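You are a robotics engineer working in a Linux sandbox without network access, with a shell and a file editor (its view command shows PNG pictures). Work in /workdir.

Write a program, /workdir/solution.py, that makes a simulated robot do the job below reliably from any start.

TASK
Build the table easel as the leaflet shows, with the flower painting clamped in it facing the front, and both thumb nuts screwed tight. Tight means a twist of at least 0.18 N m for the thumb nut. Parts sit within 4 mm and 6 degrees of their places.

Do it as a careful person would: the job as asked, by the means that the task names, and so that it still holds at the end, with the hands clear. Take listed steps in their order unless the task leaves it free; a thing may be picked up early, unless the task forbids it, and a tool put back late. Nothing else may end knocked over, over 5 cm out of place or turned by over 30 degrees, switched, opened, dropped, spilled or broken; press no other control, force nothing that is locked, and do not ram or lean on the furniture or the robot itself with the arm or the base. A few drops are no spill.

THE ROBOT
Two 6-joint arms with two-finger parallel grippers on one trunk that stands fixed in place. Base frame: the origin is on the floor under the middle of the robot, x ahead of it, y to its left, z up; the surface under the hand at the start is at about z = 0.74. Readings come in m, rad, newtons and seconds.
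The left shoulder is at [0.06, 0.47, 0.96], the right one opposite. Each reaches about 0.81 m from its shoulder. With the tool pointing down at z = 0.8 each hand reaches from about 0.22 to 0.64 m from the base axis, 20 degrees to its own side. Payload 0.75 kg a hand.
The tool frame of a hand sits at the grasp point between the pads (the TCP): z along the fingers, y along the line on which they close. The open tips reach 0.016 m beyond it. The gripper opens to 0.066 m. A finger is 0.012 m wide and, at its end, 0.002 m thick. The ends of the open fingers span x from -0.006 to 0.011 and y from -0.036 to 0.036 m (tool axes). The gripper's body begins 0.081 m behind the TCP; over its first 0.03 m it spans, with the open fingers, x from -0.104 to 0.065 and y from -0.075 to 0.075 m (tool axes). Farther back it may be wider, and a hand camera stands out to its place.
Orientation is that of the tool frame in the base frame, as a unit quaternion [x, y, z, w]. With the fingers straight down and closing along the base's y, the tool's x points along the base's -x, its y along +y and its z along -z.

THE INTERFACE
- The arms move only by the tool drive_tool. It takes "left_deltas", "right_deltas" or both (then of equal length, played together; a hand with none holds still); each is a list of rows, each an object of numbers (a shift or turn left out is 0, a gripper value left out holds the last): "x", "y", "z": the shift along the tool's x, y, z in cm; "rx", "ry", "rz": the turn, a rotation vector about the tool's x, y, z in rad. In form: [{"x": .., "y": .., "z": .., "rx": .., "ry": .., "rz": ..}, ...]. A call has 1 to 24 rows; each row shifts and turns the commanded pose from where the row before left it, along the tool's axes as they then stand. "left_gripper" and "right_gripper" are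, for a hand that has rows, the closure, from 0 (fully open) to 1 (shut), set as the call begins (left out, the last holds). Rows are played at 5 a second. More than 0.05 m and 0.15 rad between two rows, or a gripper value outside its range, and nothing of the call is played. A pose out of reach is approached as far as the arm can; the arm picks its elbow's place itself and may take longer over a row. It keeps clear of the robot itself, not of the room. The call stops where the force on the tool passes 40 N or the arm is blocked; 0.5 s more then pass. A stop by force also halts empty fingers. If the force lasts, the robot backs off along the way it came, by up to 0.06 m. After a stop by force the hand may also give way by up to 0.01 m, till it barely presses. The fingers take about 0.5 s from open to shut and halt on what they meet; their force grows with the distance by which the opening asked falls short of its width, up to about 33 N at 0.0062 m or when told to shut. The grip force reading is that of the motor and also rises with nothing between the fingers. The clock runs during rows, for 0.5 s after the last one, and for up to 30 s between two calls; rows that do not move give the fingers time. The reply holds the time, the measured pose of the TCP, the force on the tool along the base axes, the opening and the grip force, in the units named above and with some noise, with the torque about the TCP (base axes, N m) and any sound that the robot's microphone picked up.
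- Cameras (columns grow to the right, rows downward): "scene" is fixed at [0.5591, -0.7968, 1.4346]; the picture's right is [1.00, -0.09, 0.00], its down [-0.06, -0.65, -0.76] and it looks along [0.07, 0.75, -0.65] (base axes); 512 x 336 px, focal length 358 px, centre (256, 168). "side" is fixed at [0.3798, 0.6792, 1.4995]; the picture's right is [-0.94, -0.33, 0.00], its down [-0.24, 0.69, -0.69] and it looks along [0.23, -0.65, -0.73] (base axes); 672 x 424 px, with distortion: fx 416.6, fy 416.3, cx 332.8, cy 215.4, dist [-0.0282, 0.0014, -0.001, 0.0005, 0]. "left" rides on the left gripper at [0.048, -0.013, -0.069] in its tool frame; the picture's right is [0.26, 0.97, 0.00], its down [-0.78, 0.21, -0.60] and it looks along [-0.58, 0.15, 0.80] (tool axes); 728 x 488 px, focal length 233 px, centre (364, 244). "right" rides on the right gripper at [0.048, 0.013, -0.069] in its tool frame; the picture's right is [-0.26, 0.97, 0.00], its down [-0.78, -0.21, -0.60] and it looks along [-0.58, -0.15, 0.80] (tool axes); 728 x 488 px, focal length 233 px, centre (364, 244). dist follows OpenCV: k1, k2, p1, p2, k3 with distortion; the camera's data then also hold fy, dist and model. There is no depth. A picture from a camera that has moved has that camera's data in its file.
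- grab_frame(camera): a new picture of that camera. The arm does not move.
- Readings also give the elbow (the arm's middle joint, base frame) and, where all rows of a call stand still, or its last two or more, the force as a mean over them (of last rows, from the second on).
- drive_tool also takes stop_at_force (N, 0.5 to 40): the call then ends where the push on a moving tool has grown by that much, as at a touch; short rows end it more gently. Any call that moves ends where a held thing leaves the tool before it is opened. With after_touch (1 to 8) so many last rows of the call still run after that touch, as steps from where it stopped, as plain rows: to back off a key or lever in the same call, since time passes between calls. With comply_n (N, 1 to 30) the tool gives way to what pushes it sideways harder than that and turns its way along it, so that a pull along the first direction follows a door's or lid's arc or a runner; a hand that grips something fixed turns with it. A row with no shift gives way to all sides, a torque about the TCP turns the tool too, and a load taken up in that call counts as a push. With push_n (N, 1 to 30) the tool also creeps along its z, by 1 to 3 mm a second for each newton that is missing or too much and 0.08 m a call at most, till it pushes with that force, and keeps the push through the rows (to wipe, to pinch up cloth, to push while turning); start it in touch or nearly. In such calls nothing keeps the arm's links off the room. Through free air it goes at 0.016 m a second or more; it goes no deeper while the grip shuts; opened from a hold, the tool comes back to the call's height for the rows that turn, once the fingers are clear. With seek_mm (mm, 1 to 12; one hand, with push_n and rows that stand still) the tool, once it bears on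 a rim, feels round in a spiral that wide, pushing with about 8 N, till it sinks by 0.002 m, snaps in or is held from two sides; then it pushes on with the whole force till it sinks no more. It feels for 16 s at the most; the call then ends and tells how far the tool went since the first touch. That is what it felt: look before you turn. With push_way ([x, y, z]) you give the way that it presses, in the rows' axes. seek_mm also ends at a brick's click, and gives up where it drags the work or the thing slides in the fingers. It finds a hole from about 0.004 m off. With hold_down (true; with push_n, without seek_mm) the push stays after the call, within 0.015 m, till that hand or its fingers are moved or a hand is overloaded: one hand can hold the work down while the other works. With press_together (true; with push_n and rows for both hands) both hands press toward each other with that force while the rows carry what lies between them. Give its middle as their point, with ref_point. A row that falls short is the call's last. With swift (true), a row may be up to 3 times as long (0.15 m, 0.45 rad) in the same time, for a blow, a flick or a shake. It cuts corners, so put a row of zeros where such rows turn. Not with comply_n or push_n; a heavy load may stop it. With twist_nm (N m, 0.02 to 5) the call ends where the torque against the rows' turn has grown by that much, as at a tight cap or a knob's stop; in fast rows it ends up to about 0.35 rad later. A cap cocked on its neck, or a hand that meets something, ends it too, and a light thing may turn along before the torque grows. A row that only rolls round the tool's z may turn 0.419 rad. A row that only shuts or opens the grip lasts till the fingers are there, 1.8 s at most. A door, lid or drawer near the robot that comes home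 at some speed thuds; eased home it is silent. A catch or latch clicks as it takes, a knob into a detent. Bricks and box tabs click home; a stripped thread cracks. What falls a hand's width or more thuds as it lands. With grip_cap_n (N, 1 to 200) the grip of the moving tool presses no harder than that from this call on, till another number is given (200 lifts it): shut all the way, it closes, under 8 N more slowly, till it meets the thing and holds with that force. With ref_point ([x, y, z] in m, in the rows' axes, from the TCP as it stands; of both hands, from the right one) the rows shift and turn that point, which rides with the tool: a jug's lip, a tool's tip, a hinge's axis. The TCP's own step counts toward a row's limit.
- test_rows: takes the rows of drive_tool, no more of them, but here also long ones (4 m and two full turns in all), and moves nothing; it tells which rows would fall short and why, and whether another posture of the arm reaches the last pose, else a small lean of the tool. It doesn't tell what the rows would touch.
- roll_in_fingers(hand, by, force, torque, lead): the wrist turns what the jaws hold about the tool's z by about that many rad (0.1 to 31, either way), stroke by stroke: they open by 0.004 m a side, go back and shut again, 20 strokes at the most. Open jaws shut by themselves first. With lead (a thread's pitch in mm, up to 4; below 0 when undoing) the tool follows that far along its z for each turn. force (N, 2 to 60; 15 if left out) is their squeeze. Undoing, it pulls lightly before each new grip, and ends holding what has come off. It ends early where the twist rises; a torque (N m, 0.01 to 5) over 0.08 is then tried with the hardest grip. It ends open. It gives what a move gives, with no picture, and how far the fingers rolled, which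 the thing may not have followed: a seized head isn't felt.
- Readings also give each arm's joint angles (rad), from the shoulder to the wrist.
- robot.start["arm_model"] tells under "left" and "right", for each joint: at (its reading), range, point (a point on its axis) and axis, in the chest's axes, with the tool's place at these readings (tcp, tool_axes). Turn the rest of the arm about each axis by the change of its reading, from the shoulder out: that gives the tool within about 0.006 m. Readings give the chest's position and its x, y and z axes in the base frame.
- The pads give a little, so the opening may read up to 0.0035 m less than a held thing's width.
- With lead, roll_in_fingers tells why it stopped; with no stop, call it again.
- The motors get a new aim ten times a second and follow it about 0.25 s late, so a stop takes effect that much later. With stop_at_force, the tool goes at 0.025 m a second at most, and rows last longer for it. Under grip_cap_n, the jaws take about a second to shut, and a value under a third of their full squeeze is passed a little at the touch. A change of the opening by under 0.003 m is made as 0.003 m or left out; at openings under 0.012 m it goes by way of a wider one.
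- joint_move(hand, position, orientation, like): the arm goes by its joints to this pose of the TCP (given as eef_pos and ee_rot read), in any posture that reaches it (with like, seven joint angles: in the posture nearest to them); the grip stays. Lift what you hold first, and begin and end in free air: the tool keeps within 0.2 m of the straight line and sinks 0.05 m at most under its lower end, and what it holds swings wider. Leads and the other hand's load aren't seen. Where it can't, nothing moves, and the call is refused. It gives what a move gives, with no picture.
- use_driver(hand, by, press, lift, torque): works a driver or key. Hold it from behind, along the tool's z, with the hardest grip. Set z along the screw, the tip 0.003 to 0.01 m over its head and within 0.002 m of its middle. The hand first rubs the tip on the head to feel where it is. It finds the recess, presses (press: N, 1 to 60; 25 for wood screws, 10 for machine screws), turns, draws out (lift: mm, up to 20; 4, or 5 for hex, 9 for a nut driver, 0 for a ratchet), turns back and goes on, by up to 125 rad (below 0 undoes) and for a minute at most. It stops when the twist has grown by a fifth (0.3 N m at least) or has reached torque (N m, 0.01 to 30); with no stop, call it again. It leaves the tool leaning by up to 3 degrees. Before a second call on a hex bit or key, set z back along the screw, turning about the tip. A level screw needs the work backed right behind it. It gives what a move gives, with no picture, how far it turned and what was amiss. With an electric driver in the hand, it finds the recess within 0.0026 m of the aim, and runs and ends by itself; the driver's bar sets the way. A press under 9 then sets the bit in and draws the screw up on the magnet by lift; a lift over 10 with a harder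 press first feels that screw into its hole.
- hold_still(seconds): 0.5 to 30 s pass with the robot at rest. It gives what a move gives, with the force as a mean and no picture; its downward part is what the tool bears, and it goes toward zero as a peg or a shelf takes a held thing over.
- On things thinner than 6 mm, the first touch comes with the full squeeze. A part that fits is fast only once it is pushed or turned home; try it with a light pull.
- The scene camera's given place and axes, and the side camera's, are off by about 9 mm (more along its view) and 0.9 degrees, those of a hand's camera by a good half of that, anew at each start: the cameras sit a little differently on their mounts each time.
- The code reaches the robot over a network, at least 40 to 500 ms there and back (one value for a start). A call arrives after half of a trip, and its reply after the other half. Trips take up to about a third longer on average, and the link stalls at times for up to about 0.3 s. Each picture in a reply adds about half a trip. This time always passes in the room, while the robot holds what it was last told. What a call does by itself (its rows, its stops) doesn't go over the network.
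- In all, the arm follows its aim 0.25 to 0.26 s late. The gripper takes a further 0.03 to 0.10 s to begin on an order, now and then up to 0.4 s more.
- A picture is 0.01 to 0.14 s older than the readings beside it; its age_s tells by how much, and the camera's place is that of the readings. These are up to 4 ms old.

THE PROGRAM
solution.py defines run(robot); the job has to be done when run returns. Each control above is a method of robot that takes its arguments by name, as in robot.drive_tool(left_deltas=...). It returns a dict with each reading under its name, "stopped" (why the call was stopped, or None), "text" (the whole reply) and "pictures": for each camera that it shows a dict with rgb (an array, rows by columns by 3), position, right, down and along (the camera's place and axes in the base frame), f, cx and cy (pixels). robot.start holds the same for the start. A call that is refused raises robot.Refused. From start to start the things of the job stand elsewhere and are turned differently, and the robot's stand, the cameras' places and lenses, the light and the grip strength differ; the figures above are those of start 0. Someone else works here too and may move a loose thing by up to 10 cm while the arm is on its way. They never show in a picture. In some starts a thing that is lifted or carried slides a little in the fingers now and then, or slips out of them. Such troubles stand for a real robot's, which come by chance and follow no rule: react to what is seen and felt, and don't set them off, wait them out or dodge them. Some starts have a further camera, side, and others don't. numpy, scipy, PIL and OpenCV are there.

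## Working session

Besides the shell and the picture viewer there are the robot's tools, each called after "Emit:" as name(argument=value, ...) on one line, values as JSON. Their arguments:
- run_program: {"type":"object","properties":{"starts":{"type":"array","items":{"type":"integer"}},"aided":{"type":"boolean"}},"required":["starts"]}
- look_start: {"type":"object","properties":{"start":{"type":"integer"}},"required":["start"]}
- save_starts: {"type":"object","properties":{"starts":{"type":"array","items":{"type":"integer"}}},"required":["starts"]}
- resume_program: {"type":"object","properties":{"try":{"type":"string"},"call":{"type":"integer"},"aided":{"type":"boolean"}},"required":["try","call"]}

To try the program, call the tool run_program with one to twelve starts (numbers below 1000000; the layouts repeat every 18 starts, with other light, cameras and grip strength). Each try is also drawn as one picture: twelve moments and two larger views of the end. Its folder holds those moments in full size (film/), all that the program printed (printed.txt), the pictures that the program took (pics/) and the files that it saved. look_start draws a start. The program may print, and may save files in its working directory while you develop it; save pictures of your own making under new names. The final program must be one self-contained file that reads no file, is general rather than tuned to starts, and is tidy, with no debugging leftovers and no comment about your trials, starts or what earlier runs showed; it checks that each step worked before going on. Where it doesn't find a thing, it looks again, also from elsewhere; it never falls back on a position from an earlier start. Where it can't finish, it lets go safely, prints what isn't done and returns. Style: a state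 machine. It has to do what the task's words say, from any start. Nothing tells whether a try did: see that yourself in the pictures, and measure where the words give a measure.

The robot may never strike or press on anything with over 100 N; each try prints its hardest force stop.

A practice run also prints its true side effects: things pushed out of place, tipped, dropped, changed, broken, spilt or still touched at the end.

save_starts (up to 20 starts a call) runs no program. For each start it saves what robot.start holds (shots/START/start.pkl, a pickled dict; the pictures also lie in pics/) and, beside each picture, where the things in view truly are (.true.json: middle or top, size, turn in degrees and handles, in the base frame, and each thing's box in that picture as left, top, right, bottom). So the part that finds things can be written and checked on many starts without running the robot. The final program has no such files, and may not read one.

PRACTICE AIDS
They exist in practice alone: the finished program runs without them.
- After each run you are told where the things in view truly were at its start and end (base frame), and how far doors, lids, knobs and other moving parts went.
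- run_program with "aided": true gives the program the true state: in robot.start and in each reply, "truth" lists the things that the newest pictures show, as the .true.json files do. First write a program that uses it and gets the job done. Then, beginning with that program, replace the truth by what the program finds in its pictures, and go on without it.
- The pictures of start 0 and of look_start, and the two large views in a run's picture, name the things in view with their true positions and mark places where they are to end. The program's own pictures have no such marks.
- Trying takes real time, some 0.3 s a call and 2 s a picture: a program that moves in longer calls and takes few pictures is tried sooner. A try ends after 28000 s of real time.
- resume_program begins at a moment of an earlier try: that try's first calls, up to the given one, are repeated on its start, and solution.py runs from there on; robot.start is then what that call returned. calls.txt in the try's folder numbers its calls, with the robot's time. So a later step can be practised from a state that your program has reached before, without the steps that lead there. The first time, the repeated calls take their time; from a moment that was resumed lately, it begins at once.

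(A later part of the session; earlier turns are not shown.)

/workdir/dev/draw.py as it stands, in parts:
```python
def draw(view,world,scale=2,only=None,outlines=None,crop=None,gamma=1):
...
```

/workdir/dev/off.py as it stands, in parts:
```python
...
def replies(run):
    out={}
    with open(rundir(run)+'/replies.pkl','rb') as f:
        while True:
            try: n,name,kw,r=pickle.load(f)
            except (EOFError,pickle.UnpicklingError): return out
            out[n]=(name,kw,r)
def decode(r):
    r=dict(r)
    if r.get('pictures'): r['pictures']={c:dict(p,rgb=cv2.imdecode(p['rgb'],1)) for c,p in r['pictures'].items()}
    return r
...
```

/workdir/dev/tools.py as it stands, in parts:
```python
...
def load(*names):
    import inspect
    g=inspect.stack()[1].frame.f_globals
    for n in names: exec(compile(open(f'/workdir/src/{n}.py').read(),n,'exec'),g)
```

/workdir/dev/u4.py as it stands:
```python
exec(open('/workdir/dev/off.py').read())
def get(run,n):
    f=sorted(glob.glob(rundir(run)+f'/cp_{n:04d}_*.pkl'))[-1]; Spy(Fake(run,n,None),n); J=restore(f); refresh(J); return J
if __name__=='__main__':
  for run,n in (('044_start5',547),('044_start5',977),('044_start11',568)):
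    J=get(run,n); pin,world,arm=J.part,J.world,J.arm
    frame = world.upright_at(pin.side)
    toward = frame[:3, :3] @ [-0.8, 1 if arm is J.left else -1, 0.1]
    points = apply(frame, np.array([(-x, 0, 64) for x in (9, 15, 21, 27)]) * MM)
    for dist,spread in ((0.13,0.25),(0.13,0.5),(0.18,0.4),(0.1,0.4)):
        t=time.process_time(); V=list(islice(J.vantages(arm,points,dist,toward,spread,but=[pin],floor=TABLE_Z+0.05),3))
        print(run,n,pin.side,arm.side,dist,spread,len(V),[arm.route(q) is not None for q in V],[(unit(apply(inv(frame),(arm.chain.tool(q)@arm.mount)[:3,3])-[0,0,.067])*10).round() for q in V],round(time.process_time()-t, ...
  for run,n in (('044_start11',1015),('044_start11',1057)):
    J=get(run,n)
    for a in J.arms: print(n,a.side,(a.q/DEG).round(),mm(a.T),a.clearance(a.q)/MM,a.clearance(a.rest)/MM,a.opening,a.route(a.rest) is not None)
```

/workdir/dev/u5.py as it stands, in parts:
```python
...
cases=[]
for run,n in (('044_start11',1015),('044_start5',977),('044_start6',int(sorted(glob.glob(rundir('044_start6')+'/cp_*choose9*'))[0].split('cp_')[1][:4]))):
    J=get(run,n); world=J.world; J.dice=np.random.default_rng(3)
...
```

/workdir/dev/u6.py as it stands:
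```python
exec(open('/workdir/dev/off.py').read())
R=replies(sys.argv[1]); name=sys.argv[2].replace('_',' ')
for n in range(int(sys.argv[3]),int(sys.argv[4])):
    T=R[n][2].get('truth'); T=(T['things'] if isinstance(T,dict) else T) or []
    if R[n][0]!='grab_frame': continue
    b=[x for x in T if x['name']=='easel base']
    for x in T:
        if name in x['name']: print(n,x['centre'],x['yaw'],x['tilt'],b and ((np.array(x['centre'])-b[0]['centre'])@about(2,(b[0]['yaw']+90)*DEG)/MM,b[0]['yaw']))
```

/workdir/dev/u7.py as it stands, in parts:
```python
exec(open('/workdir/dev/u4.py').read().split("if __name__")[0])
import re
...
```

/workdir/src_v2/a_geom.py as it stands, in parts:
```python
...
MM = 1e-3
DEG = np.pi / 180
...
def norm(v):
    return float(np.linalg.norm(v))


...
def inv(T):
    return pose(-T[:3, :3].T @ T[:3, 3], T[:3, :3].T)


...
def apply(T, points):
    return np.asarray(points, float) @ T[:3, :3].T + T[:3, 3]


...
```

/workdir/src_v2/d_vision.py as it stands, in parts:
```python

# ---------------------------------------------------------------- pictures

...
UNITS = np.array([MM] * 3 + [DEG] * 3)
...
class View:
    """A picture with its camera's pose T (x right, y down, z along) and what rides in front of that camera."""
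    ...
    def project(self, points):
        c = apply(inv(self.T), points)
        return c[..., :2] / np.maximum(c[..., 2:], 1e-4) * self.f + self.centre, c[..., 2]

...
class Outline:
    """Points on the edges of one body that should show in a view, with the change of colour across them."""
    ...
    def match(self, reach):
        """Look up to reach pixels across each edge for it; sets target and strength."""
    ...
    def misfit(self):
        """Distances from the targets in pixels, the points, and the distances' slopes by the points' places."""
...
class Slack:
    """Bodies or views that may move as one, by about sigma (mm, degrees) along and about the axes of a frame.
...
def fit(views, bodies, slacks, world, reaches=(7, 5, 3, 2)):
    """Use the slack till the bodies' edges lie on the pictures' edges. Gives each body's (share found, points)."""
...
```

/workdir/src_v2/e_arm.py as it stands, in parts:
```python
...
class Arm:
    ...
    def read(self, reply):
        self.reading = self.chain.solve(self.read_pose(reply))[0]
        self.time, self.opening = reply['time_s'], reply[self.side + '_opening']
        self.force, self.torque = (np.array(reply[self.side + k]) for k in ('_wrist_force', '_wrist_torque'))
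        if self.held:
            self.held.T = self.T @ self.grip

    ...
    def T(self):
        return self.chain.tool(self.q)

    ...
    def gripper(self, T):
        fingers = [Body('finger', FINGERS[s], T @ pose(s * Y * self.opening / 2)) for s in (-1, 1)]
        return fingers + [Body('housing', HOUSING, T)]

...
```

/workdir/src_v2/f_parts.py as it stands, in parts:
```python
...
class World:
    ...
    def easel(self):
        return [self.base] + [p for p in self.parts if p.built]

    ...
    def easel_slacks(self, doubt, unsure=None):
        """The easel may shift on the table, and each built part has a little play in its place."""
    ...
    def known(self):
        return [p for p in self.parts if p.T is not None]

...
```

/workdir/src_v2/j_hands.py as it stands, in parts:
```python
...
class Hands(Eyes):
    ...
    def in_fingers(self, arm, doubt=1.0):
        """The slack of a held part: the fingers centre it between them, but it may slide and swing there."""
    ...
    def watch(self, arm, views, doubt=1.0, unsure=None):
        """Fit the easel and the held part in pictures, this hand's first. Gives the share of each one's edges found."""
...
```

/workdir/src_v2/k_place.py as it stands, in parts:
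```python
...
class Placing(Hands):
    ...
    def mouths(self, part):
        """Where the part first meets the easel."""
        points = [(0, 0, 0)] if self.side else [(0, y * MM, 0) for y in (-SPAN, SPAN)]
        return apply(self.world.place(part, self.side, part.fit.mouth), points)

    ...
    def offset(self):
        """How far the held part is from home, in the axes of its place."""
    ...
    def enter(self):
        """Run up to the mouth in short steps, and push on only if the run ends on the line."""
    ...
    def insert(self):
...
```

View /workdir/v/a.png

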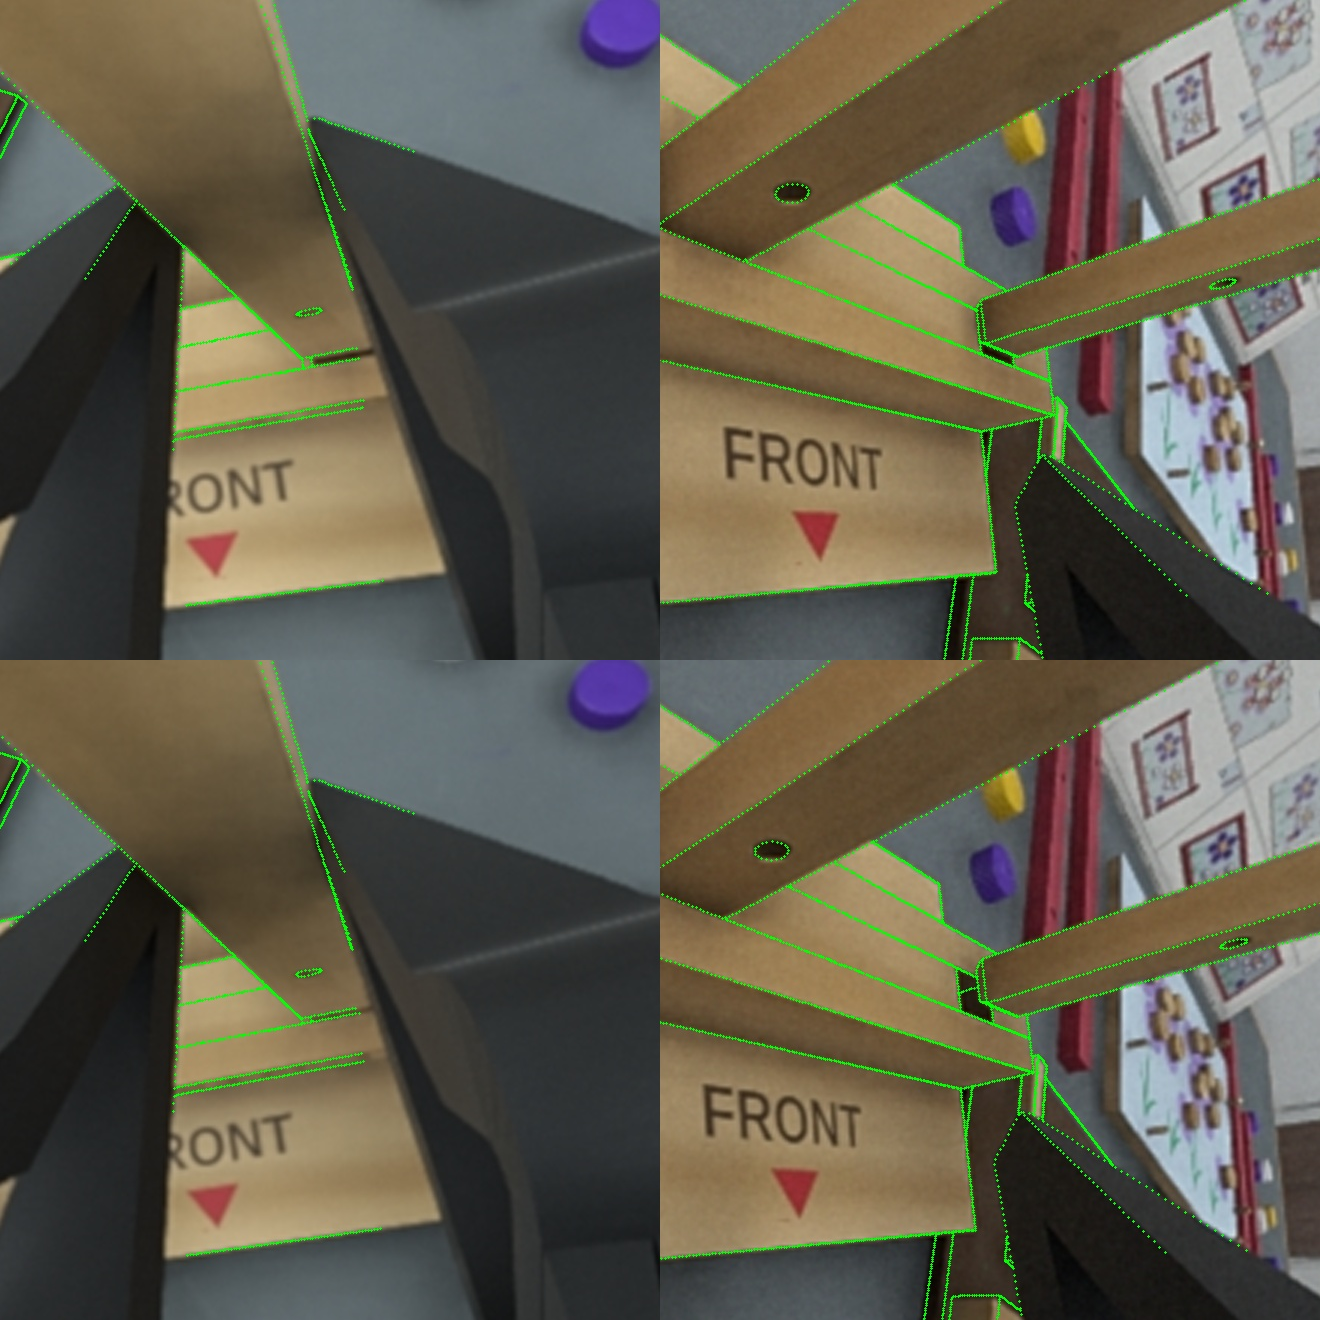

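```bash
cd /workdir && python - <<'EOF'
import pickle,glob,os
for d in sorted(glob.glob('shots/*'),key=lambda s:int(s.split('/')[1])):
    s=pickle.load(open(d+'/start.pkl','rb'))
    print(d,{c:(p['rgb'].shape[:2],round(p['f']),[k for k in p if k not in('rgb','position','right','down','along','f','cx','cy','age_s')]) for c,p in s['pictures'].items() if c in('left','right')})
EOF
cat > dev/u9.py <<'EOF'
exec(open('/workdir/dev/u4.py').read().split("if __name__")[0])
J=get('045_start13',233); R=replies('045_start13'); print([(k,R[k][0],R[k][1].get('camera')) for k in range(229,234)])
for a in J.arms: print(a.side,a.offset/DEG,mm(inv(a.given_mount)@a.mount))
views=[]
for k,a in ((231,J.arm),(232,J.arm.other)):
    v=View(decode(R[k][2])['pictures'][a.side],a.T@a.mount,a.gain); v.riders,v.others=a.gripper(inv(a.mount))[:2],a.other.gripper(a.other.T); v.arm=a; views.append(v)
print(J.offset()/UNITS)
sl=J.world.easel_slacks(1.0)+[Slack([views[1]],(2,0.4)),J.in_fingers(J.arm,1.0)]
print(fit(views,J.world.easel()+[J.part],sl,J.world.known(),(7,5,3,2,2)).values())
for s in sl: print(s.x/UNITS,np.sqrt(np.diag(s.spread))/UNITS)
print(J.offset()/UNITS)
cv2.imwrite('/workdir/v/a.png',np.vstack([draw(v,J.world.known(),2) for v in views]))
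EOF
python dev/u9.py
```

```text
shots/0 {'right': ((488, 728), 233, []), 'left': ((488, 728), 233, [])}
shots/1 {'right': ((488, 728), 233, []), 'left': ((488, 728), 233, [])}
shots/2 {'right': ((488, 728), 233, []), 'left': ((488, 728), 233, [])}
shots/3 {'right': ((488, 728), 233, []), 'left': ((488, 728), 233, [])}
shots/4 {'right': ((488, 728), 233, []), 'left': ((488, 728), 233, [])}
shots/5 {'right': ((488, 728), 233, []), 'left': ((488, 728), 233, [])}
shots/6 {'right': ((488, 728), 233, []), 'left': ((488, 728), 233, [])}
shots/7 {'right': ((488, 728), 233, []), 'left': ((488, 728), 233, [])}
shots/8 {'right': ((488, 728), 233, []), 'left': ((488, 728), 233, [])}
shots/9 {'right': ((488, 728), 233, []), 'left': ((488, 728), 233, [])}
shots/10 {'right': ((488, 728), 233, []), 'left': ((488, 728), 233, [])}
shots/11 {'right': ((488, 728), 233, []), 'left': ((488, 728), 233, [])}
shots/12 {'right': ((488, 728), 233, []), 'left': ((488, 728), 233, [])}
shots/13 {'right': ((488, 728), 233, []), 'left': ((488, 728), 233, [])}
shots/14 {'right': ((488, 728), 233, []), 'left': ((488, 728), 233, [])}
shots/15 {'right': ((488, 728), 233, []), 'left': ((488, 728), 233, [])}
shots/16 {'right': ((488, 728), 233, []), 'left': ((488, 728), 233, [])}
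shots/17 {'right': ((488, 728), 233, []), 'left': ((488, 728), 233, [])}
[(229, 'drive_tool', None), (230, 'drive_tool', None), (231, 'grab_frame', 'right'), (232, 'grab_frame', 'left'), (233, 'hold_still', None)]
left [ 0.6  0.  -0.1 -0.7 -1.  -1.7] [ 1.8 -4.  -6.   1.   0.5  0.1]
right [ 0.7 -0.2  0.2 -0.9 -3.3 -0.2] [-0.6 -1.6 -9.3 -0.4 -0.4  0.2]
[-0.8  0.2 49.2 -0.1  0.2 -0.1]
dict_values([(np.float64(0.8162544169611308), 280), (np.float64(0.7604166666666666), 285), (np.float64(0.7750759878419453), 326)])
[ 0.  -0.1  0.2 -0.2 -0.2 -0. ] [0.2 0.7 0.4 0.2 0.1 0.2]
[ 0.1 -0.3  0.   0.4  0.2  0.1] [0.2 0.2 0.2 0.2 0.1 0.3]
[-3.4 -0.7 -2.6  0.1  0.1  0.2] [0.7 0.5 0.5 0.1 0.2 0.1]
[-0.1 -0.1  0.1 -0.3 -0.  -0.2] [0.5 0.1 0.5 0.5 0.1 0.4]
[-0.8  0.2 49.  -0.1  0.2 -0.1]
```

View /workdir/v/a.png

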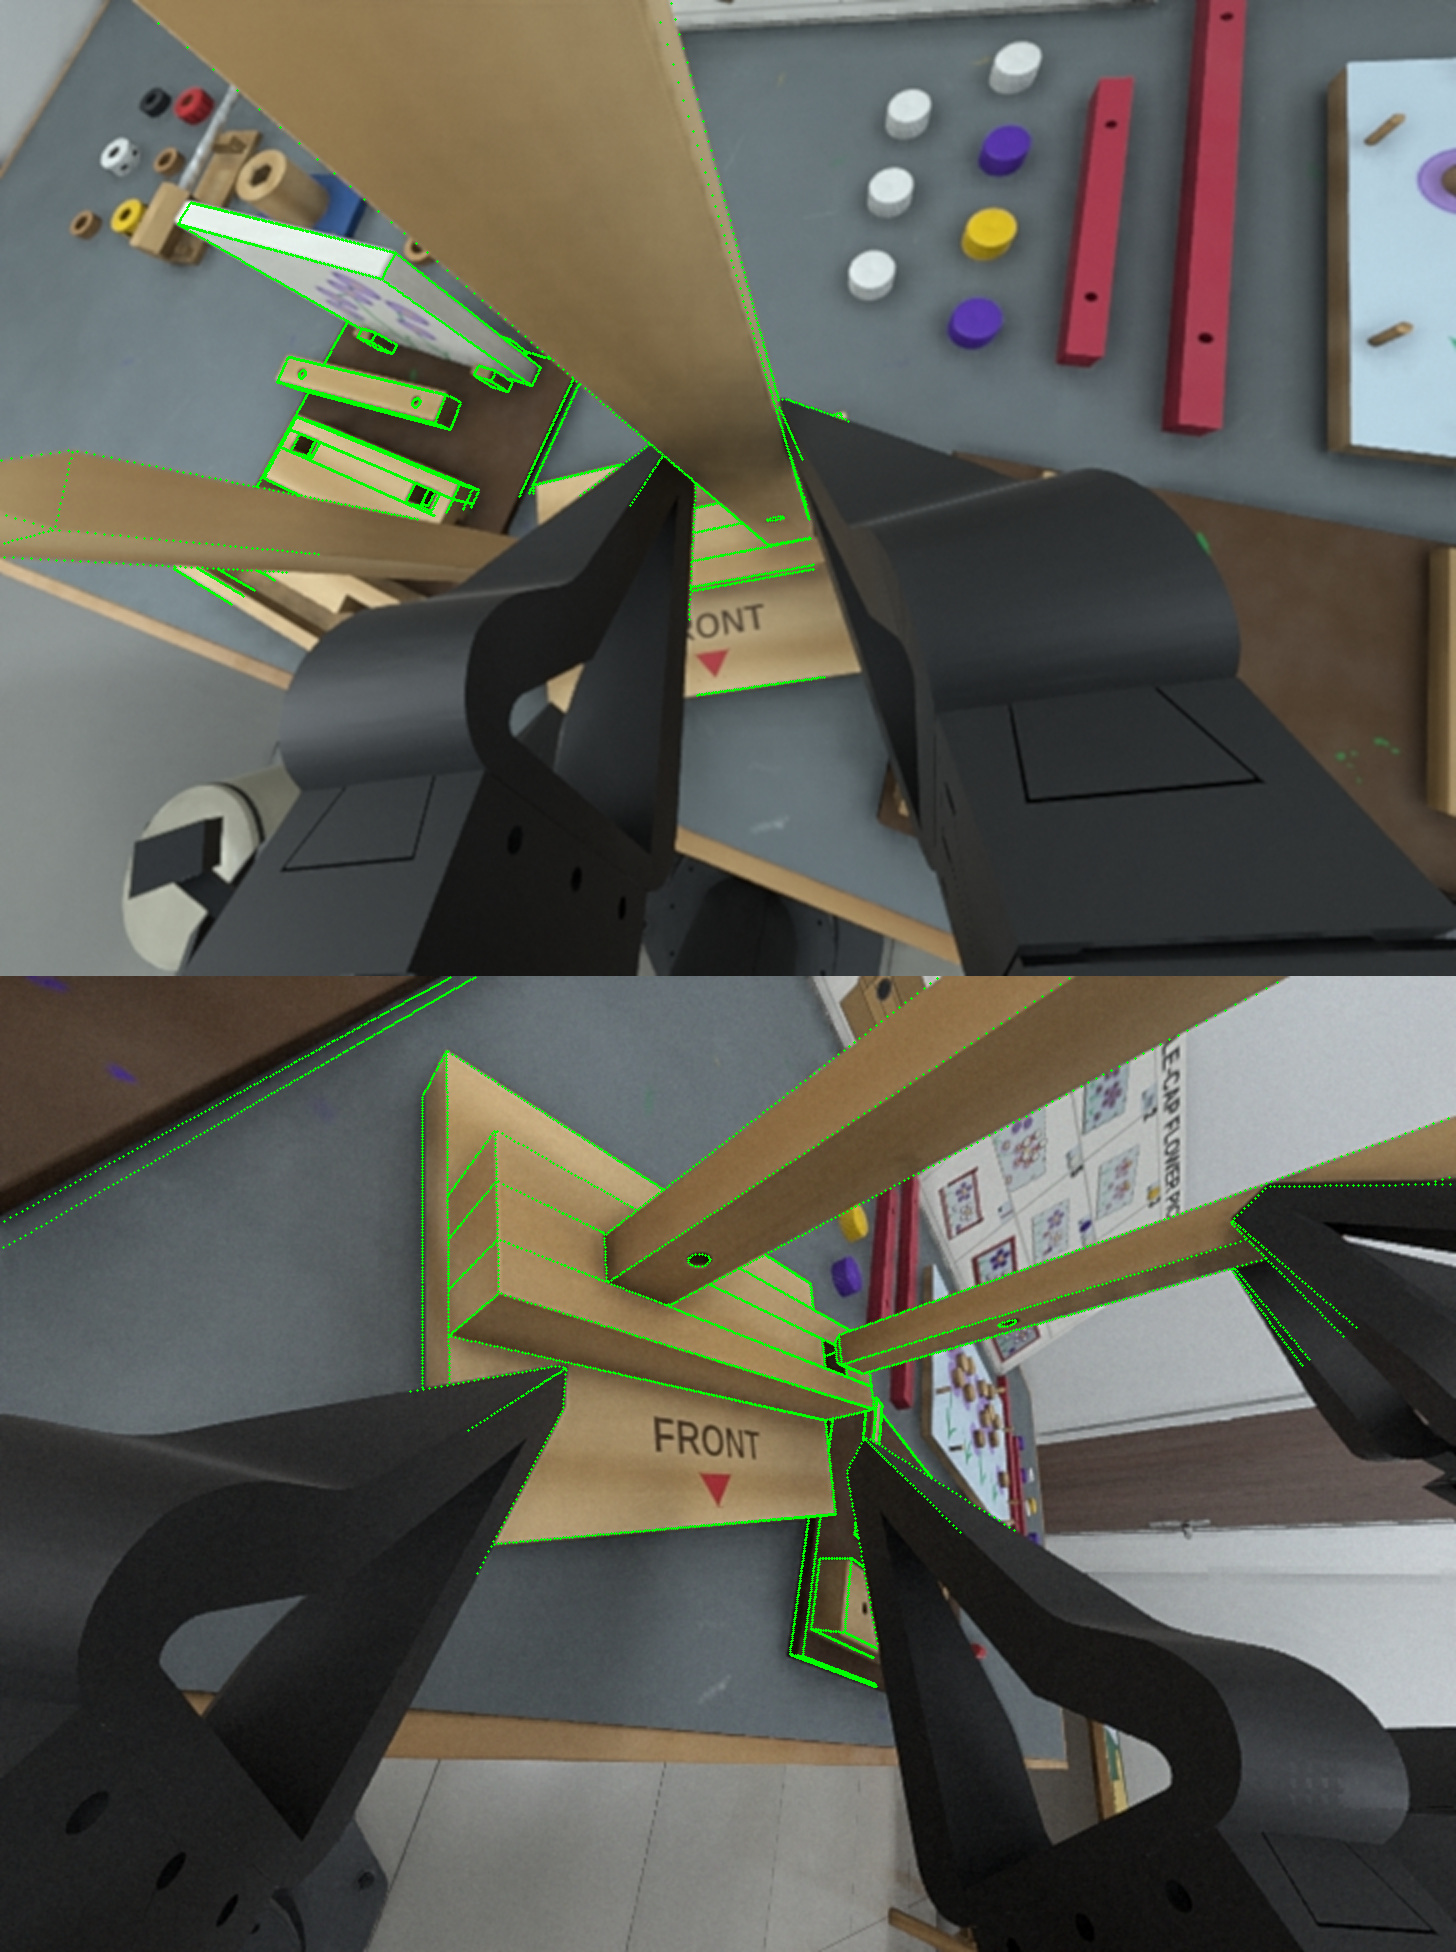

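```bash
cd /workdir && python - <<'EOF'
import cv2,numpy as np
a=cv2.imread('/workdir/runs/045_start15/0746_see.jpg'); print(a.shape)
cv2.imwrite('/workdir/v/a.png',cv2.resize(a,None,fx=0.7,fy=0.7,interpolation=cv2.INTER_AREA))
EOF
python dev/u6.py 045_start15 head_rail 695 830 | cut -c1-100 | awk 'NR%2==1'; python dev/u6.py 045_start15 easel_upright 745 747 | cut -c1-100
```

```text
(1440, 2880, 3)
697 [0.531, -0.033, 1.023] 111.0 1 (array([  4. ,  -3.7, 258. ]), -69.0)
699 [0.531, -0.033, 1.023] 111.0 1 (array([  4. ,  -3.7, 258. ]), -69.0)
703 [0.532, -0.033, 1.016] 112.0 0 (array([  4.9,  -4. , 251. ]), -69.0)
705 [0.532, -0.033, 1.016] 112.0 0 (array([  4.9,  -4. , 251. ]), -69.0)
708 [0.527, -0.034, 1.014] 110.0 1 (array([ -0.1,  -3.2, 249. ]), -69.0)
719 [0.53, -0.036, 1.01] 110.0 0 (array([  1.9,  -6.1, 245. ]), -69.0)
730 [0.531, -0.036, 1.011] 110.0 1 (array([  2.9,  -6.5, 246. ]), -69.0)
743 [0.532, -0.034, 1.011] 110.0 1 (array([  4.5,  -5. , 246. ]), -69.0)
746 [0.528, -0.033, 1.012] 109.0 1 (array([  1.2,  -2.6, 247. ]), -69.0)
774 [0.529, -0.034, 1.01] 109.0 0 (array([  1.7,  -3.9, 245. ]), -69.0)
800 [0.528, -0.032, 1.003] 109.0 7 (array([  1.5,  -1.7, 238. ]), -69.0)
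810 [0.53, -0.03, 1.001] 110.0 9 (array([  4.1,  -0.5, 236. ]), -69.0)
813 [0.532, -0.03, 1.0] 110.0 9 (array([  6. ,  -1.2, 235. ]), -69.0)
816 [0.533, -0.031, 0.993] 112.0 5 (array([  6.5,  -2.5, 228. ]), -69.0)
822 [0.533, -0.032, 0.987] 111.0 1 (array([  6.2,  -3.4, 222. ]), -69.0)
828 [0.531, -0.032, 0.987] 111.0 0 (array([  4.3,  -2.7, 222. ]), -69.0)
745 [0.508, 0.026, 0.876] -69.0 1 (array([  3.6,  59.7, 111. ]), -69.0)
745 [0.551, -0.086, 0.876] -69.0 1 (array([  3.6, -60.3, 111. ]), -69.0)
746 [0.508, 0.026, 0.876] -69.0 1 (array([  3.6,  59.7, 111. ]), -69.0)
746 [0.551, -0.086, 0.876] -69.0 1 (array([  3.6, -60.3, 111. ]), -69.0)
```

View /workdir/v/a.png

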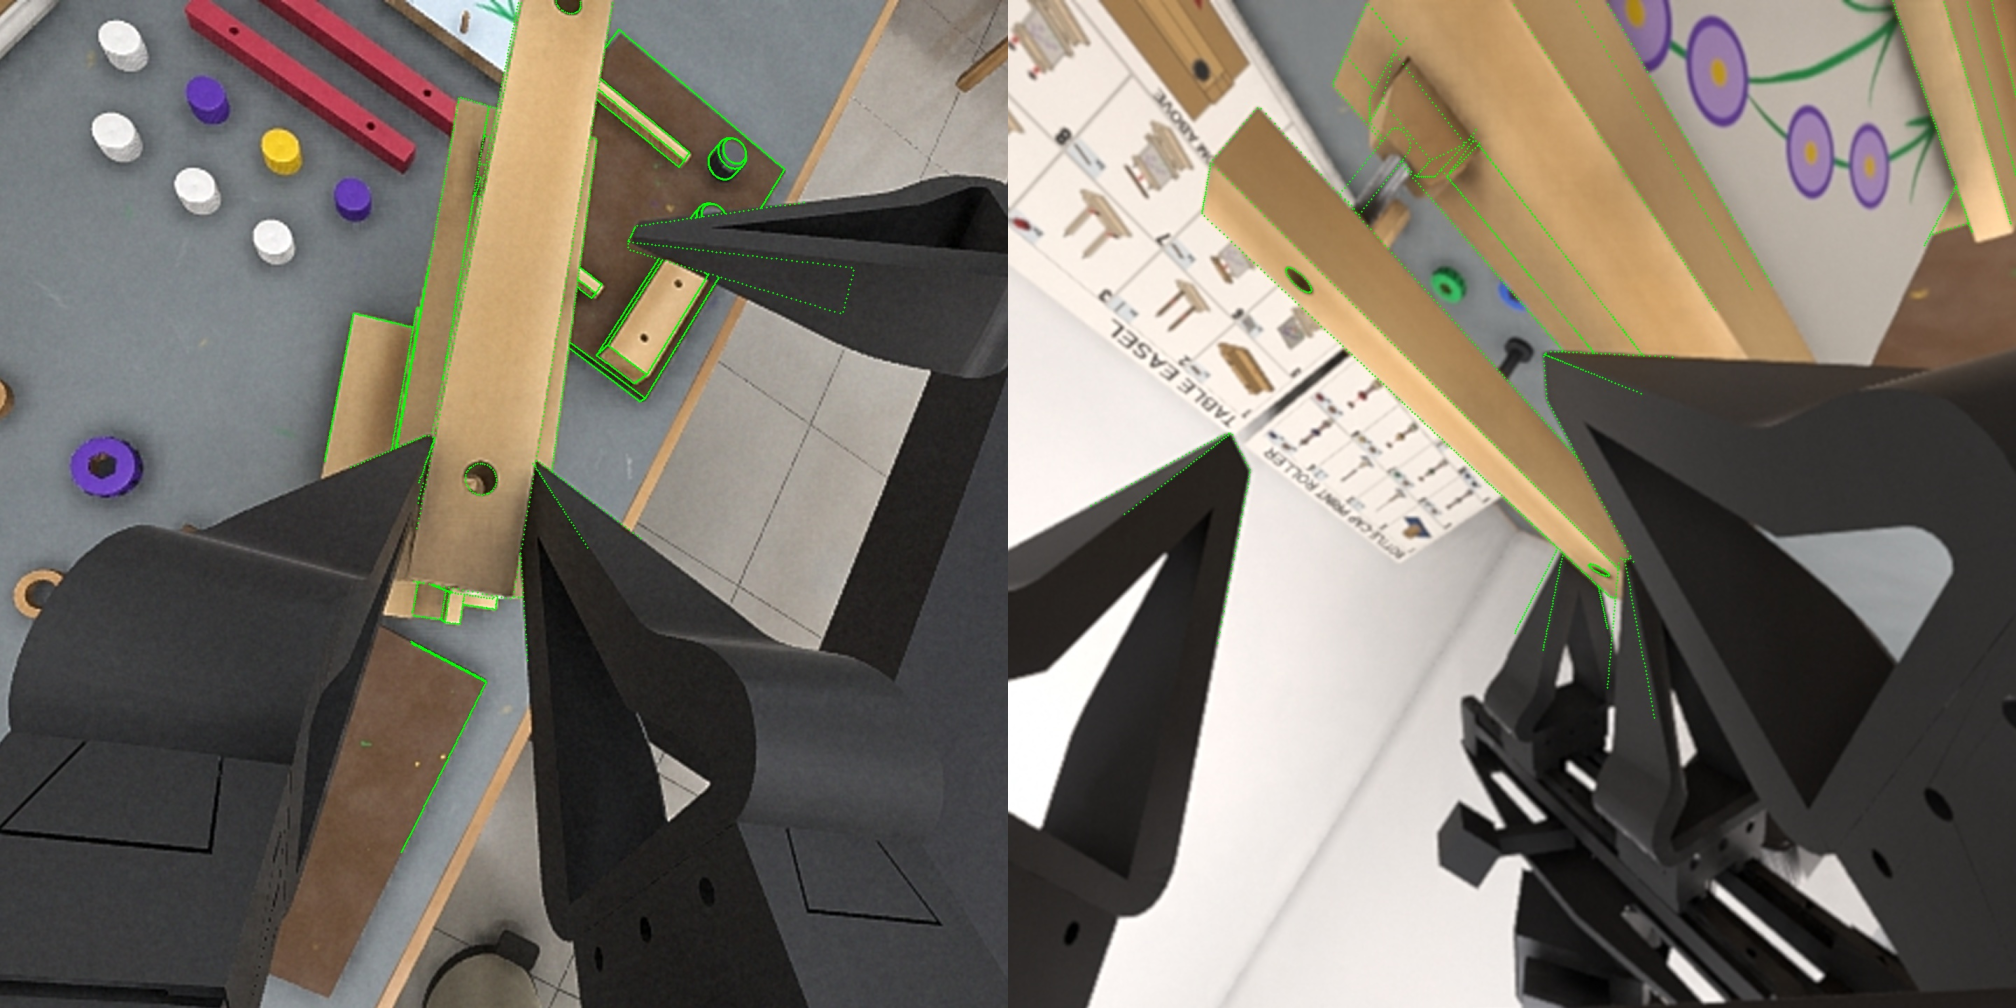

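```bash
cd /workdir && python - <<'EOF'
import glob,re
rows={}
for d in sorted(glob.glob('runs/04[45]_start*')):
    L=open(d+'/log.txt').read().splitlines(); last=None; e=None
    for l in L:
        if ' see [' in l: last=l
        m=re.match(r'\[(\d+)\] == enter(\d)',l)
        if m: e=int(m.group(1))
        m=re.match(r'\[(\d+)\] == insert(\d)',l)
        if m and last and e:
            rows.setdefault(int(m.group(2)),[]).append('%s n=%d %s'%(d[5:].replace('_start','/'),int(m.group(1))-e,re.sub(' +',' ',last[last.index('see')+4:]))); e=None
for k in (0,1,2,3,7,8,9):
    print('--',k); print('\n'.join(r[:135] for r in rows[k]))
EOF
```

```text
-- 0
044/11 n=14 [ 0.1 -1. 36.2 -0.5 -0.1 0.1] ba65/261 up77/321 21.0
044/18 n=34 [-0. -0.7 35.8 0.1 -0.3 -0.2] ba79/287 up87/273 20.9
044/5 n=13 [-0.1 -0.4 36.7 0.1 0.1 0.1] ba71/294 up84/305 21.1
044/6 n=18 [ 0.2 -0.4 38.1 0.3 0.4 -0.6] ba72/287 up82/366 20.8
045/13 n=6 [ 0. -0.8 37.9 0.2 -0.1 0. ] ba75/279 up77/329 21.0
045/14 n=10 [-0.1 -0.6 36.3 -0.2 0.3 0. ] ba72/272 up75/307 21.1
045/15 n=12 [-0. -0.3 34.5 -0.3 0.4 0.4] ba73/265 up79/264 21.1
045/16 n=11 [-0.1 -0.9 35.6 -0.3 0.1 0.3] ba70/271 up88/381 20.9
045/18 n=24 [-0.1 -0.7 37.5 -0.2 0.3 0.2] ba76/292 up70/334 20.9
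-- 1
044/11 n=29 [ 0.6 -1.9 32.8 -0.2 0.6 -0. ] ba92/237 up88/241 up78/225 21.0
044/18 n=8 [ 0.3 -1.6 35.4 -0.7 0.2 0.3] ba82/242 up85/200 up87/199 20.9
044/5 n=9 [ 0.3 -1.6 36.8 -0.3 0.1 0.6] ba79/269 up80/286 up80/332 21.1
044/6 n=12 [ 0.3 -0.5 29.7 -0.4 0.5 0.9] ba92/266 up69/243 up82/192 20.8
045/13 n=126 [ 1. -2.7 36.8 -0.5 -0.4 0.2] ba80/265 up82/264 up81/324 21.0
045/14 n=10 [ 0.3 -0.8 38.4 -0.1 0.1 0.2] ba96/250 up83/50 up74/276 21.1
045/15 n=28 [ 0.7 -2.2 35.1 -0.8 -0.1 -0.3] ba82/245 up80/271 up80/224 21.1
045/16 n=10 [ 0.5 -2.4 32.8 -0.5 0.2 0.2] ba82/260 up88/269 up85/376 20.9
045/18 n=13 [ 0.6 -1.4 35.4 -0.2 -0.4 -0.3] ba94/231 up77/299 20.9
-- 2
044/11 n=12 [ 0.7 -0.6 14.6 -0.3 0. -0.1] ba87/299 up67/400 up76/69 st64/31 11.5
044/18 n=21 [ 1.1 1.7 13.8 -0.6 -0.2 -0.1] ba60/263 up56/189 up84/166 st51/78 11.6
044/5 n=7 [ 1. -1.1 13.9 -0.1 -0.4 0.3] ba75/387 up69/127 up75/38 st50/82 11.5
044/6 n=40 [ 0.4 -0. 15.2 0.9 0.2 0.6] ba82/358 up84/226 up89/73 st30/70 11.6
045/13 n=18 [ 0.5 -0.3 13.7 0.6 0.5 0.3] ba80/400 up75/233 up86/120 st55/64 11.5
045/14 n=8 [ 0.2 -0.2 12.5 -0.4 -0. 0.2] ba75/400 up53/123 up79/174 st54/52 11.8
045/15 n=28 [ 0.9 0. 12.6 -0.5 -0.6 -0. ] ba80/365 up63/187 up80/12 st60/61 11.7
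045/16 n=7 [ 0.7 -0.6 14.2 -0.7 -1. -0. ] ba79/295 up80/241 up60/50 st48/55 11.7
045/18 n=27 [ 0.2 0.1 13.3 -0.2 -0.2 -0.2] ba75/309 up68/304 up84/70 st42/91 11.6
-- 3
044/11 n=7 [-0.1 -0.3 12.5 -0.3 0.3 -0.1] ba80/380 up54/106 up71/229 st77/63 st62/21 11.5
044/18 n=11 [-0.1 0.2 14. 0.3 -0.6 0.1] ba79/256 up85/111 up76/336 st80/60 st41/67 11.6
044/5 n=7 [-0.3 -0.1 13.4 0.3 -0.4 0.3] ba76/400 up63/83 up66/263 st70/134 st41/57 11.5
044/6 n=8 [ 0.5 -0.1 14.8 -0.3 -1.8 0.3] ba78/400 up68/93 up71/297 st77/108 st44/69 11.6
045/13 n=21 [ 0.4 -0.3 14.2 0.1 0.4 0.2] ba74/383 up71/128 up84/207 st60/17 st56/89 11.5
045/14 n=17 [ 0.8 -0.2 14.2 -0.9 0. 0.2] ba77/371 up76/187 up77/186 st80/87 st57/85 11.8
045/15 n=32 [ 0.1 -0.2 14.6 0.5 -0.8 -0. ] ba74/307 up59/130 up66/145 st70/41 st46/40 11.7
045/16 n=12 [ 0.7 -0.7 13.6 -1.4 0.2 0.5] ba77/269 up88/116 up80/197 st53/25 st36/96 11.5
045/18 n=8 [ 0.1 -0.5 13. 0.5 -0.1 0.3] ba66/230 up63/252 up84/166 st69/50 st45/74 11.6
-- 7
044/11 n=13 [-0.3 -0.8 15.1 0.1 0.2 -0.2] ba92/36 pa66/95 le92/67 cl82/261 up40/108 up29/92 he90/278 21.0
044/5 n=9 [ 1. -0.5 17.5 0.3 0.7 1.7] ba70/100 pa33/36 le78/80 cl81/209 up25/88 up34/92 he80/337 21.5
044/6 n=13 [ 0.7 0.6 16. 0. 0. -0.1] ba69/78 pa53/12 le82/92 cl84/144 up23/10 up21/91 he85/380 20.8
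045/13 n=11 [ 1.4 -0.3 15.2 -0. 0.4 -1. ] ba96/80 pa41/84 le53/12 cl83/190 up34/69 up27/88 he76/311 21.0
045/14 n=6 [ 0. 1.4 16.4 -0.4 -0. -0.6] pa71/56 le95/59 cl88/252 up15/101 up32/81 he77/291 21.0
045/15 n=91 [-1.5 -1.3 10.2 -0.1 0. -0.7] ba96/79 pa42/16 le96/107 cl83/141 up20/61 he24/289 21.5
045/16 n=18 [ 0.1 -1.2 15.5 0.1 -0.1 0.1] ba86/20 pa25/32 le66/6 cl65/244 up39/101 up14/87 he91/294 21.4
045/18 n=8 [ 0.7 -0.9 14.4 -0.1 -0.1 -0.2] cl88/176 up38/69 up21/75 he67/392 20.7
-- 8
044/11 n=7 [ 0.9 -0.9 7.6 0.8 -0.3 -0.1] ba80/228 pa84/82 le64/85 cl52/125 up73/23 he33/124 th59/115 28.0
044/5 n=11 [-0.1 -0.6 6.2 -1.1 -0.6 0.1] ba77/204 pa71/35 le71/80 cl81/140 up20/21 up60/77 he69/259 th76/114 27.4
044/6 n=5 [-0.2 -0.1 6.8 0.1 -0.7 0. ] ba91/178 pa69/94 le59/146 cl60/225 up45/76 he46/272 th69/121 27.8
045/13 n=55 [-1. 0.1 6. -0.3 0.1 0. ] ba68/254 pa60/22 le75/112 cl89/124 up8/21 up77/24 he67/253 th74/102 28.0
045/14 n=4 [ 0.5 0.3 6.7 0.3 -0.9 0.2] ba81/161 pa83/71 le71/77 cl69/198 up40/66 up45/21 he49/280 th79/101 27.8
045/15 n=7 [-0.3 -0.1 6.7 0.5 0.1 -0.2] ba78/200 pa76/85 le63/54 cl78/158 up30/53 he39/277 th77/113 28.1
045/16 n=7 [ 0.3 0.6 7.8 0. -0.1 -0.1] ba83/200 pa88/89 le53/79 cl68/198 up52/85 he39/286 th85/129 27.6
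045/18 n=5 [ 0.4 0. 6.8 0.2 -0.6 0.3] ba81/200 pa71/71 le63/79 cl80/232 up37/75 he50/286 th74/126 27.0
-- 9
044/5 n=7 [ 0.2 1. 6.9 -0.9 0.4 -0.2] pa72/22 le78/11 cl83/203 up16/27 up11/40 he48/341 th74/44 th71/92 27.8
044/6 n=6 [-0.5 -0.1 6.6 -0.1 -1.3 -0.2] pa33/18 le82/20 cl87/215 up15/36 up20/46 he56/322 th81/46 th83/97 27.4
045/13 n=9 [-0.6 0.4 6.5 0.1 0.1 -0.4] pa75/37 cl80/193 up15/30 up12/37 he52/400 th59/240 th79/84 28.0
045/14 n=6 [ 2.1 0.2 6.7 -0.1 -0.3 0.3] pa80/12 cl84/161 up10/34 up27/45 he57/334 th85/101 th87/84 27.8
045/15 n=5 [-1.2 0.4 7.5 0.5 -0.8 -0.1] ba67/101 pa59/24 le85/46 cl76/86 up7/11 he61/200 th65/183 th79/111 28.1
045/16 n=5 [-1.2 -0.7 7.3 -0. 0.8 0. ] ba82/104 pa82/44 le73/87 cl84/137 up12/21 up0/3 he58/314 th66/135 th60/107 27.4
045/18 n=7 [ 0.3 1.2 8.4 0.3 -0.1 -0.1] cl82/102 up18/40 he43/357 th85/111 27.4
```

```bash
cd /workdir && cat dev/draw.py; cat src/b_shapes.py | sed -n 1,100p; cat > dev/u9.py <<'EOF'
exec(open('/workdir/dev/u4.py').read().split("if __name__")[0])
def last_views(J,run,n):
    R=replies(run); views=[]
    ks=[k for k in range(n-3,n+1) if R[k][0]=='grab_frame'][-1-bool(J.second):]
    for k in ks:
        a=[a for a in J.arms if a.side==R[k][1]['camera']][0]
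        v=View(decode(R[k][2])['pictures'][a.side],a.T@a.mount,a.gain); v.riders,v.others=a.gripper(inv(a.mount))[:2],a.other.gripper(a.other.T); v.arm=a; v.reading=a.reading; v.truth=R[k][2].get('truth'); views.append(v)
    return views
def dots(v,world,bodies,scale,at,half):
    c=np.clip(v.project(at[:3])[0],half,v.size-half).astype(int); o=c-half
    im=cv2.resize(v.rgb[o[1]:o[1]+2*half,o[0]:o[0]+2*half,::-1],None,fx=scale,fy=scale,interpolation=cv2.INTER_CUBIC).copy()
    for b in bodies:
        O=Outline(v,b,world.known())
        if len(O)<3: continue
        O.match(2); r=O.misfit()[0]; px=v.project(apply(b.T,O.points))[0]
        for p,ri,s in zip(px,r,O.strength): cv2.circle(im,tuple(((p-o+0.5)*scale).astype(int)),2,(0,255,0) if s>0 and abs(ri)<1 else (0,255,255) if s>0 else (0,0,255),-1)
    return im
if __name__=='__main__':
    ims=[]
    for run,n in (('045_start15',709),('045_start13',826),('045_start16',792),('044_start6',730)):
        J=get(run,n); V=last_views(J,run,n); J.watch(J.arm,V); v=V[1]
        m=min(J.mouths(J.part),key=lambda p:norm(p-v.T[:3,3]))-10*MM*Z
        ims.append(dots(v,J.world,J.world.easel()+[J.part],4,m,85))
    cv2.imwrite('/workdir/v/a.png',np.vstack([np.hstack(ims[:2]),np.hstack(ims[2:])]))
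EOF
python dev/u9.py
```

```text
def draw(view,world,scale=2,only=None,outlines=None,crop=None,gamma=1):
    rgb=view.rgb if gamma==1 else (255*(view.rgb/255.)**gamma).astype(np.uint8)
    im=cv2.resize(rgb[:,:,::-1],None,fx=scale,fy=scale,interpolation=cv2.INTER_CUBIC)
    def pt(p): return tuple(np.round(((p+0.5)*scale-0.5)*16).astype(int))
    bodies=world+view.grippers()
    for b in (bodies if only is None else only):
        sh,T=b.shape,b.T
        if not len(sh.points): continue
        w=apply(T,sh.points);px,d=view.project(w);eye=view.T[:3,3]
        facing=np.einsum('nij,nj->ni',sh.normals,apply(inv(T),eye)-sh.points)>0
        k=np.flatnonzero((d>0.02)&view.inside(px,0)&np.where(sh.smooth,facing.sum(1)==1,facing.any(1)))
        k=k[cast(bodies,eye,view.rays(px[k]))[0]>np.linalg.norm(w[k]-eye,axis=1)-0.7e-3]
        a=np.round((px[k]+0.5)*scale-0.5).astype(int); [cv2.circle(im,(int(x),int(y)),1 if scale>1 else 0,(0,255,0),-1) for x,y in a]
    for o in outlines or []:
        for p,f in zip(o.target,o.strength>0): cv2.circle(im,pt(p),16,(255,0,255) if f else (0,0,255),-1,8,4)
    if crop is not None: im=im[max(0,int(crop[1]*scale)):int(crop[3]*scale),max(0,int(crop[0]*scale)):int(crop[2]*scale)]
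    return im


# ---------------------------------------------------------------- solids

WOOD, BOARD, TABLE, BLACK, RED, STEEL, HOLE, WHITE, KNOB, UNKNOWN = range(10)
COLOURS = np.array([[205, 162, 112], [80, 59, 45], [120, 120, 120], [40, 38, 36], [185, 50, 52], [140, 133, 128],
                    [45, 31, 20], [260, 245, 235], [66, 64, 65], [140, 135, 130]], float)


class Solid:
    """A convex piece of one material, from its corners in mm."""

    def __init__(self, corners, material, lines=True):
        v = np.asarray(corners, float) * MM
        eq = ConvexHull(v).equations
        planes = eq[np.unique(np.round(eq, 5), axis=0, return_index=True)[1]]
        on = np.abs(v @ planes[:, :3].T + planes[:, 3]) < 1e-6
        self.corners, self.planes, self.material, self.edges = v, planes, material, []
        for a in range(len(v) if lines else 0):
            for b in range(a):
                both = np.flatnonzero(on[a] & on[b])
                if len(both) == 2:
                    self.edges.append((v[a], v[b], planes[both[0], :3], planes[both[1], :3]))


def box(x, y, z, material=WOOD):
    return Solid([(a, b, c) for a in x for b in y for c in z], material)


def stack(levels, material=WOOD):
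    """A bar along z from rows of (z, half x, half y)."""
    return Solid([(a * hx, b * hy, z) for z, hx, hy in levels for a in (-1, 1) for b in (-1, 1)], material)


def rod(levels, material, at=(0, 0), axis=2, sides=20):
    """A round piece from rows of (place along the axis, radius)."""
    a = np.arange(sides) * 2 * np.pi / sides
    rings = [np.c_[at[0] + r * np.cos(a), at[1] + r * np.sin(a), np.full(sides, h)] for h, r in levels]
    return Solid(np.roll(np.vstack(rings), axis + 1, axis=1), material)


class Shape:
    """A union of solids, with points along its edges."""

    def __init__(self, solids, step=1.0 * MM):
        self.solids = solids
        self.planes = np.vstack([s.planes for s in solids])
        sizes = [len(s.planes) for s in solids]
        self.first = np.cumsum([0] + sizes[:-1])
        self.owner = np.repeat(np.arange(len(solids)), sizes)
        self.material = np.array([s.material for s in solids])
        self.corners = np.vstack([s.corners for s in solids])
        self.low, self.high = self.corners.min(0), self.corners.max(0)
        self.edges = np.array([e for s in solids for e in s.edges]).reshape(-1, 4, 3)
        counts = np.ceil(np.linalg.norm(self.edges[:, 1] - self.edges[:, 0], axis=1) / step).astype(int)
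        self.edge = np.repeat(np.arange(len(counts)), counts)
        self.share = np.concatenate([(np.arange(n) + 0.5) / n for n in counts] + [[]])
        e = self.edges[self.edge]
        self.points = e[:, 0] + self.share[:, None] * (e[:, 1] - e[:, 0])
        self.steps = (e[:, 1] - e[:, 0]) / counts[self.edge, None]
        self.normals = e[:, 2:]
        self.smooth = np.sum(e[:, 2] * e[:, 3], axis=1) > 0.9
        self.hull = self.points[np.unique(np.round(self.points / (10 * MM)), axis=0, return_index=True)[1]]

    def cast(self, origin, rays):
        """For each ray: how far it goes, and the normal and material that it meets."""
        far, normal, material = np.full(len(rays), np.inf), np.zeros((len(rays), 3)), np.zeros(len(rays), int)
        safe = np.where(np.abs(rays) < 1e-9, 1e-9, rays)
        a, b = (self.low - origin) / safe, (self.high - origin) / safe
        near = np.flatnonzero(np.maximum(np.minimum(a, b).max(1), 0) <= np.maximum(a, b).min(1))
        if len(near):
            slope = rays[near] @ self.planes[:, :3].T
            slope[np.abs(slope) < 1e-9] = 1e-9
            t = -(self.planes[:, :3] @ origin + self.planes[:, 3]) / slope
            entering = np.where(slope < 0, t, -np.inf)
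            enter = np.maximum.reduceat(entering, self.first, axis=1)
            leave = np.minimum.reduceat(np.where(slope > 0, t, np.inf), self.first, axis=1)
            enter[(enter > leave) | (enter < 0)] = np.inf
            solid = enter.argmin(1)
            face = np.where(self.owner == solid[:, None], entering, -np.inf).argmax(1)
            far[near], normal[near], material[near] = enter.min(1), self.planes[face, :3], self.material[solid]
        return far, normal, material

    def distance(self, points):
        """A lower bound of each point's distance, below 0 inside."""
        d = points @ self.planes[:, :3].T + self.planes[:, 3]
        return np.maximum.reduceat(d, self.first, axis=1).min(1)


class Body:
    """A shape at a pose; T is None while nobody knows where it is."""

    def __init__(self, name, shape, T=None):
        self.name, self.shape, self.T = name, shape, T

    def middle(self):
        return apply(self.T, (self.shape.low + self.shape.high) / 2)

    def corners(self):
        return apply(self.T, self.shape.corners)
```

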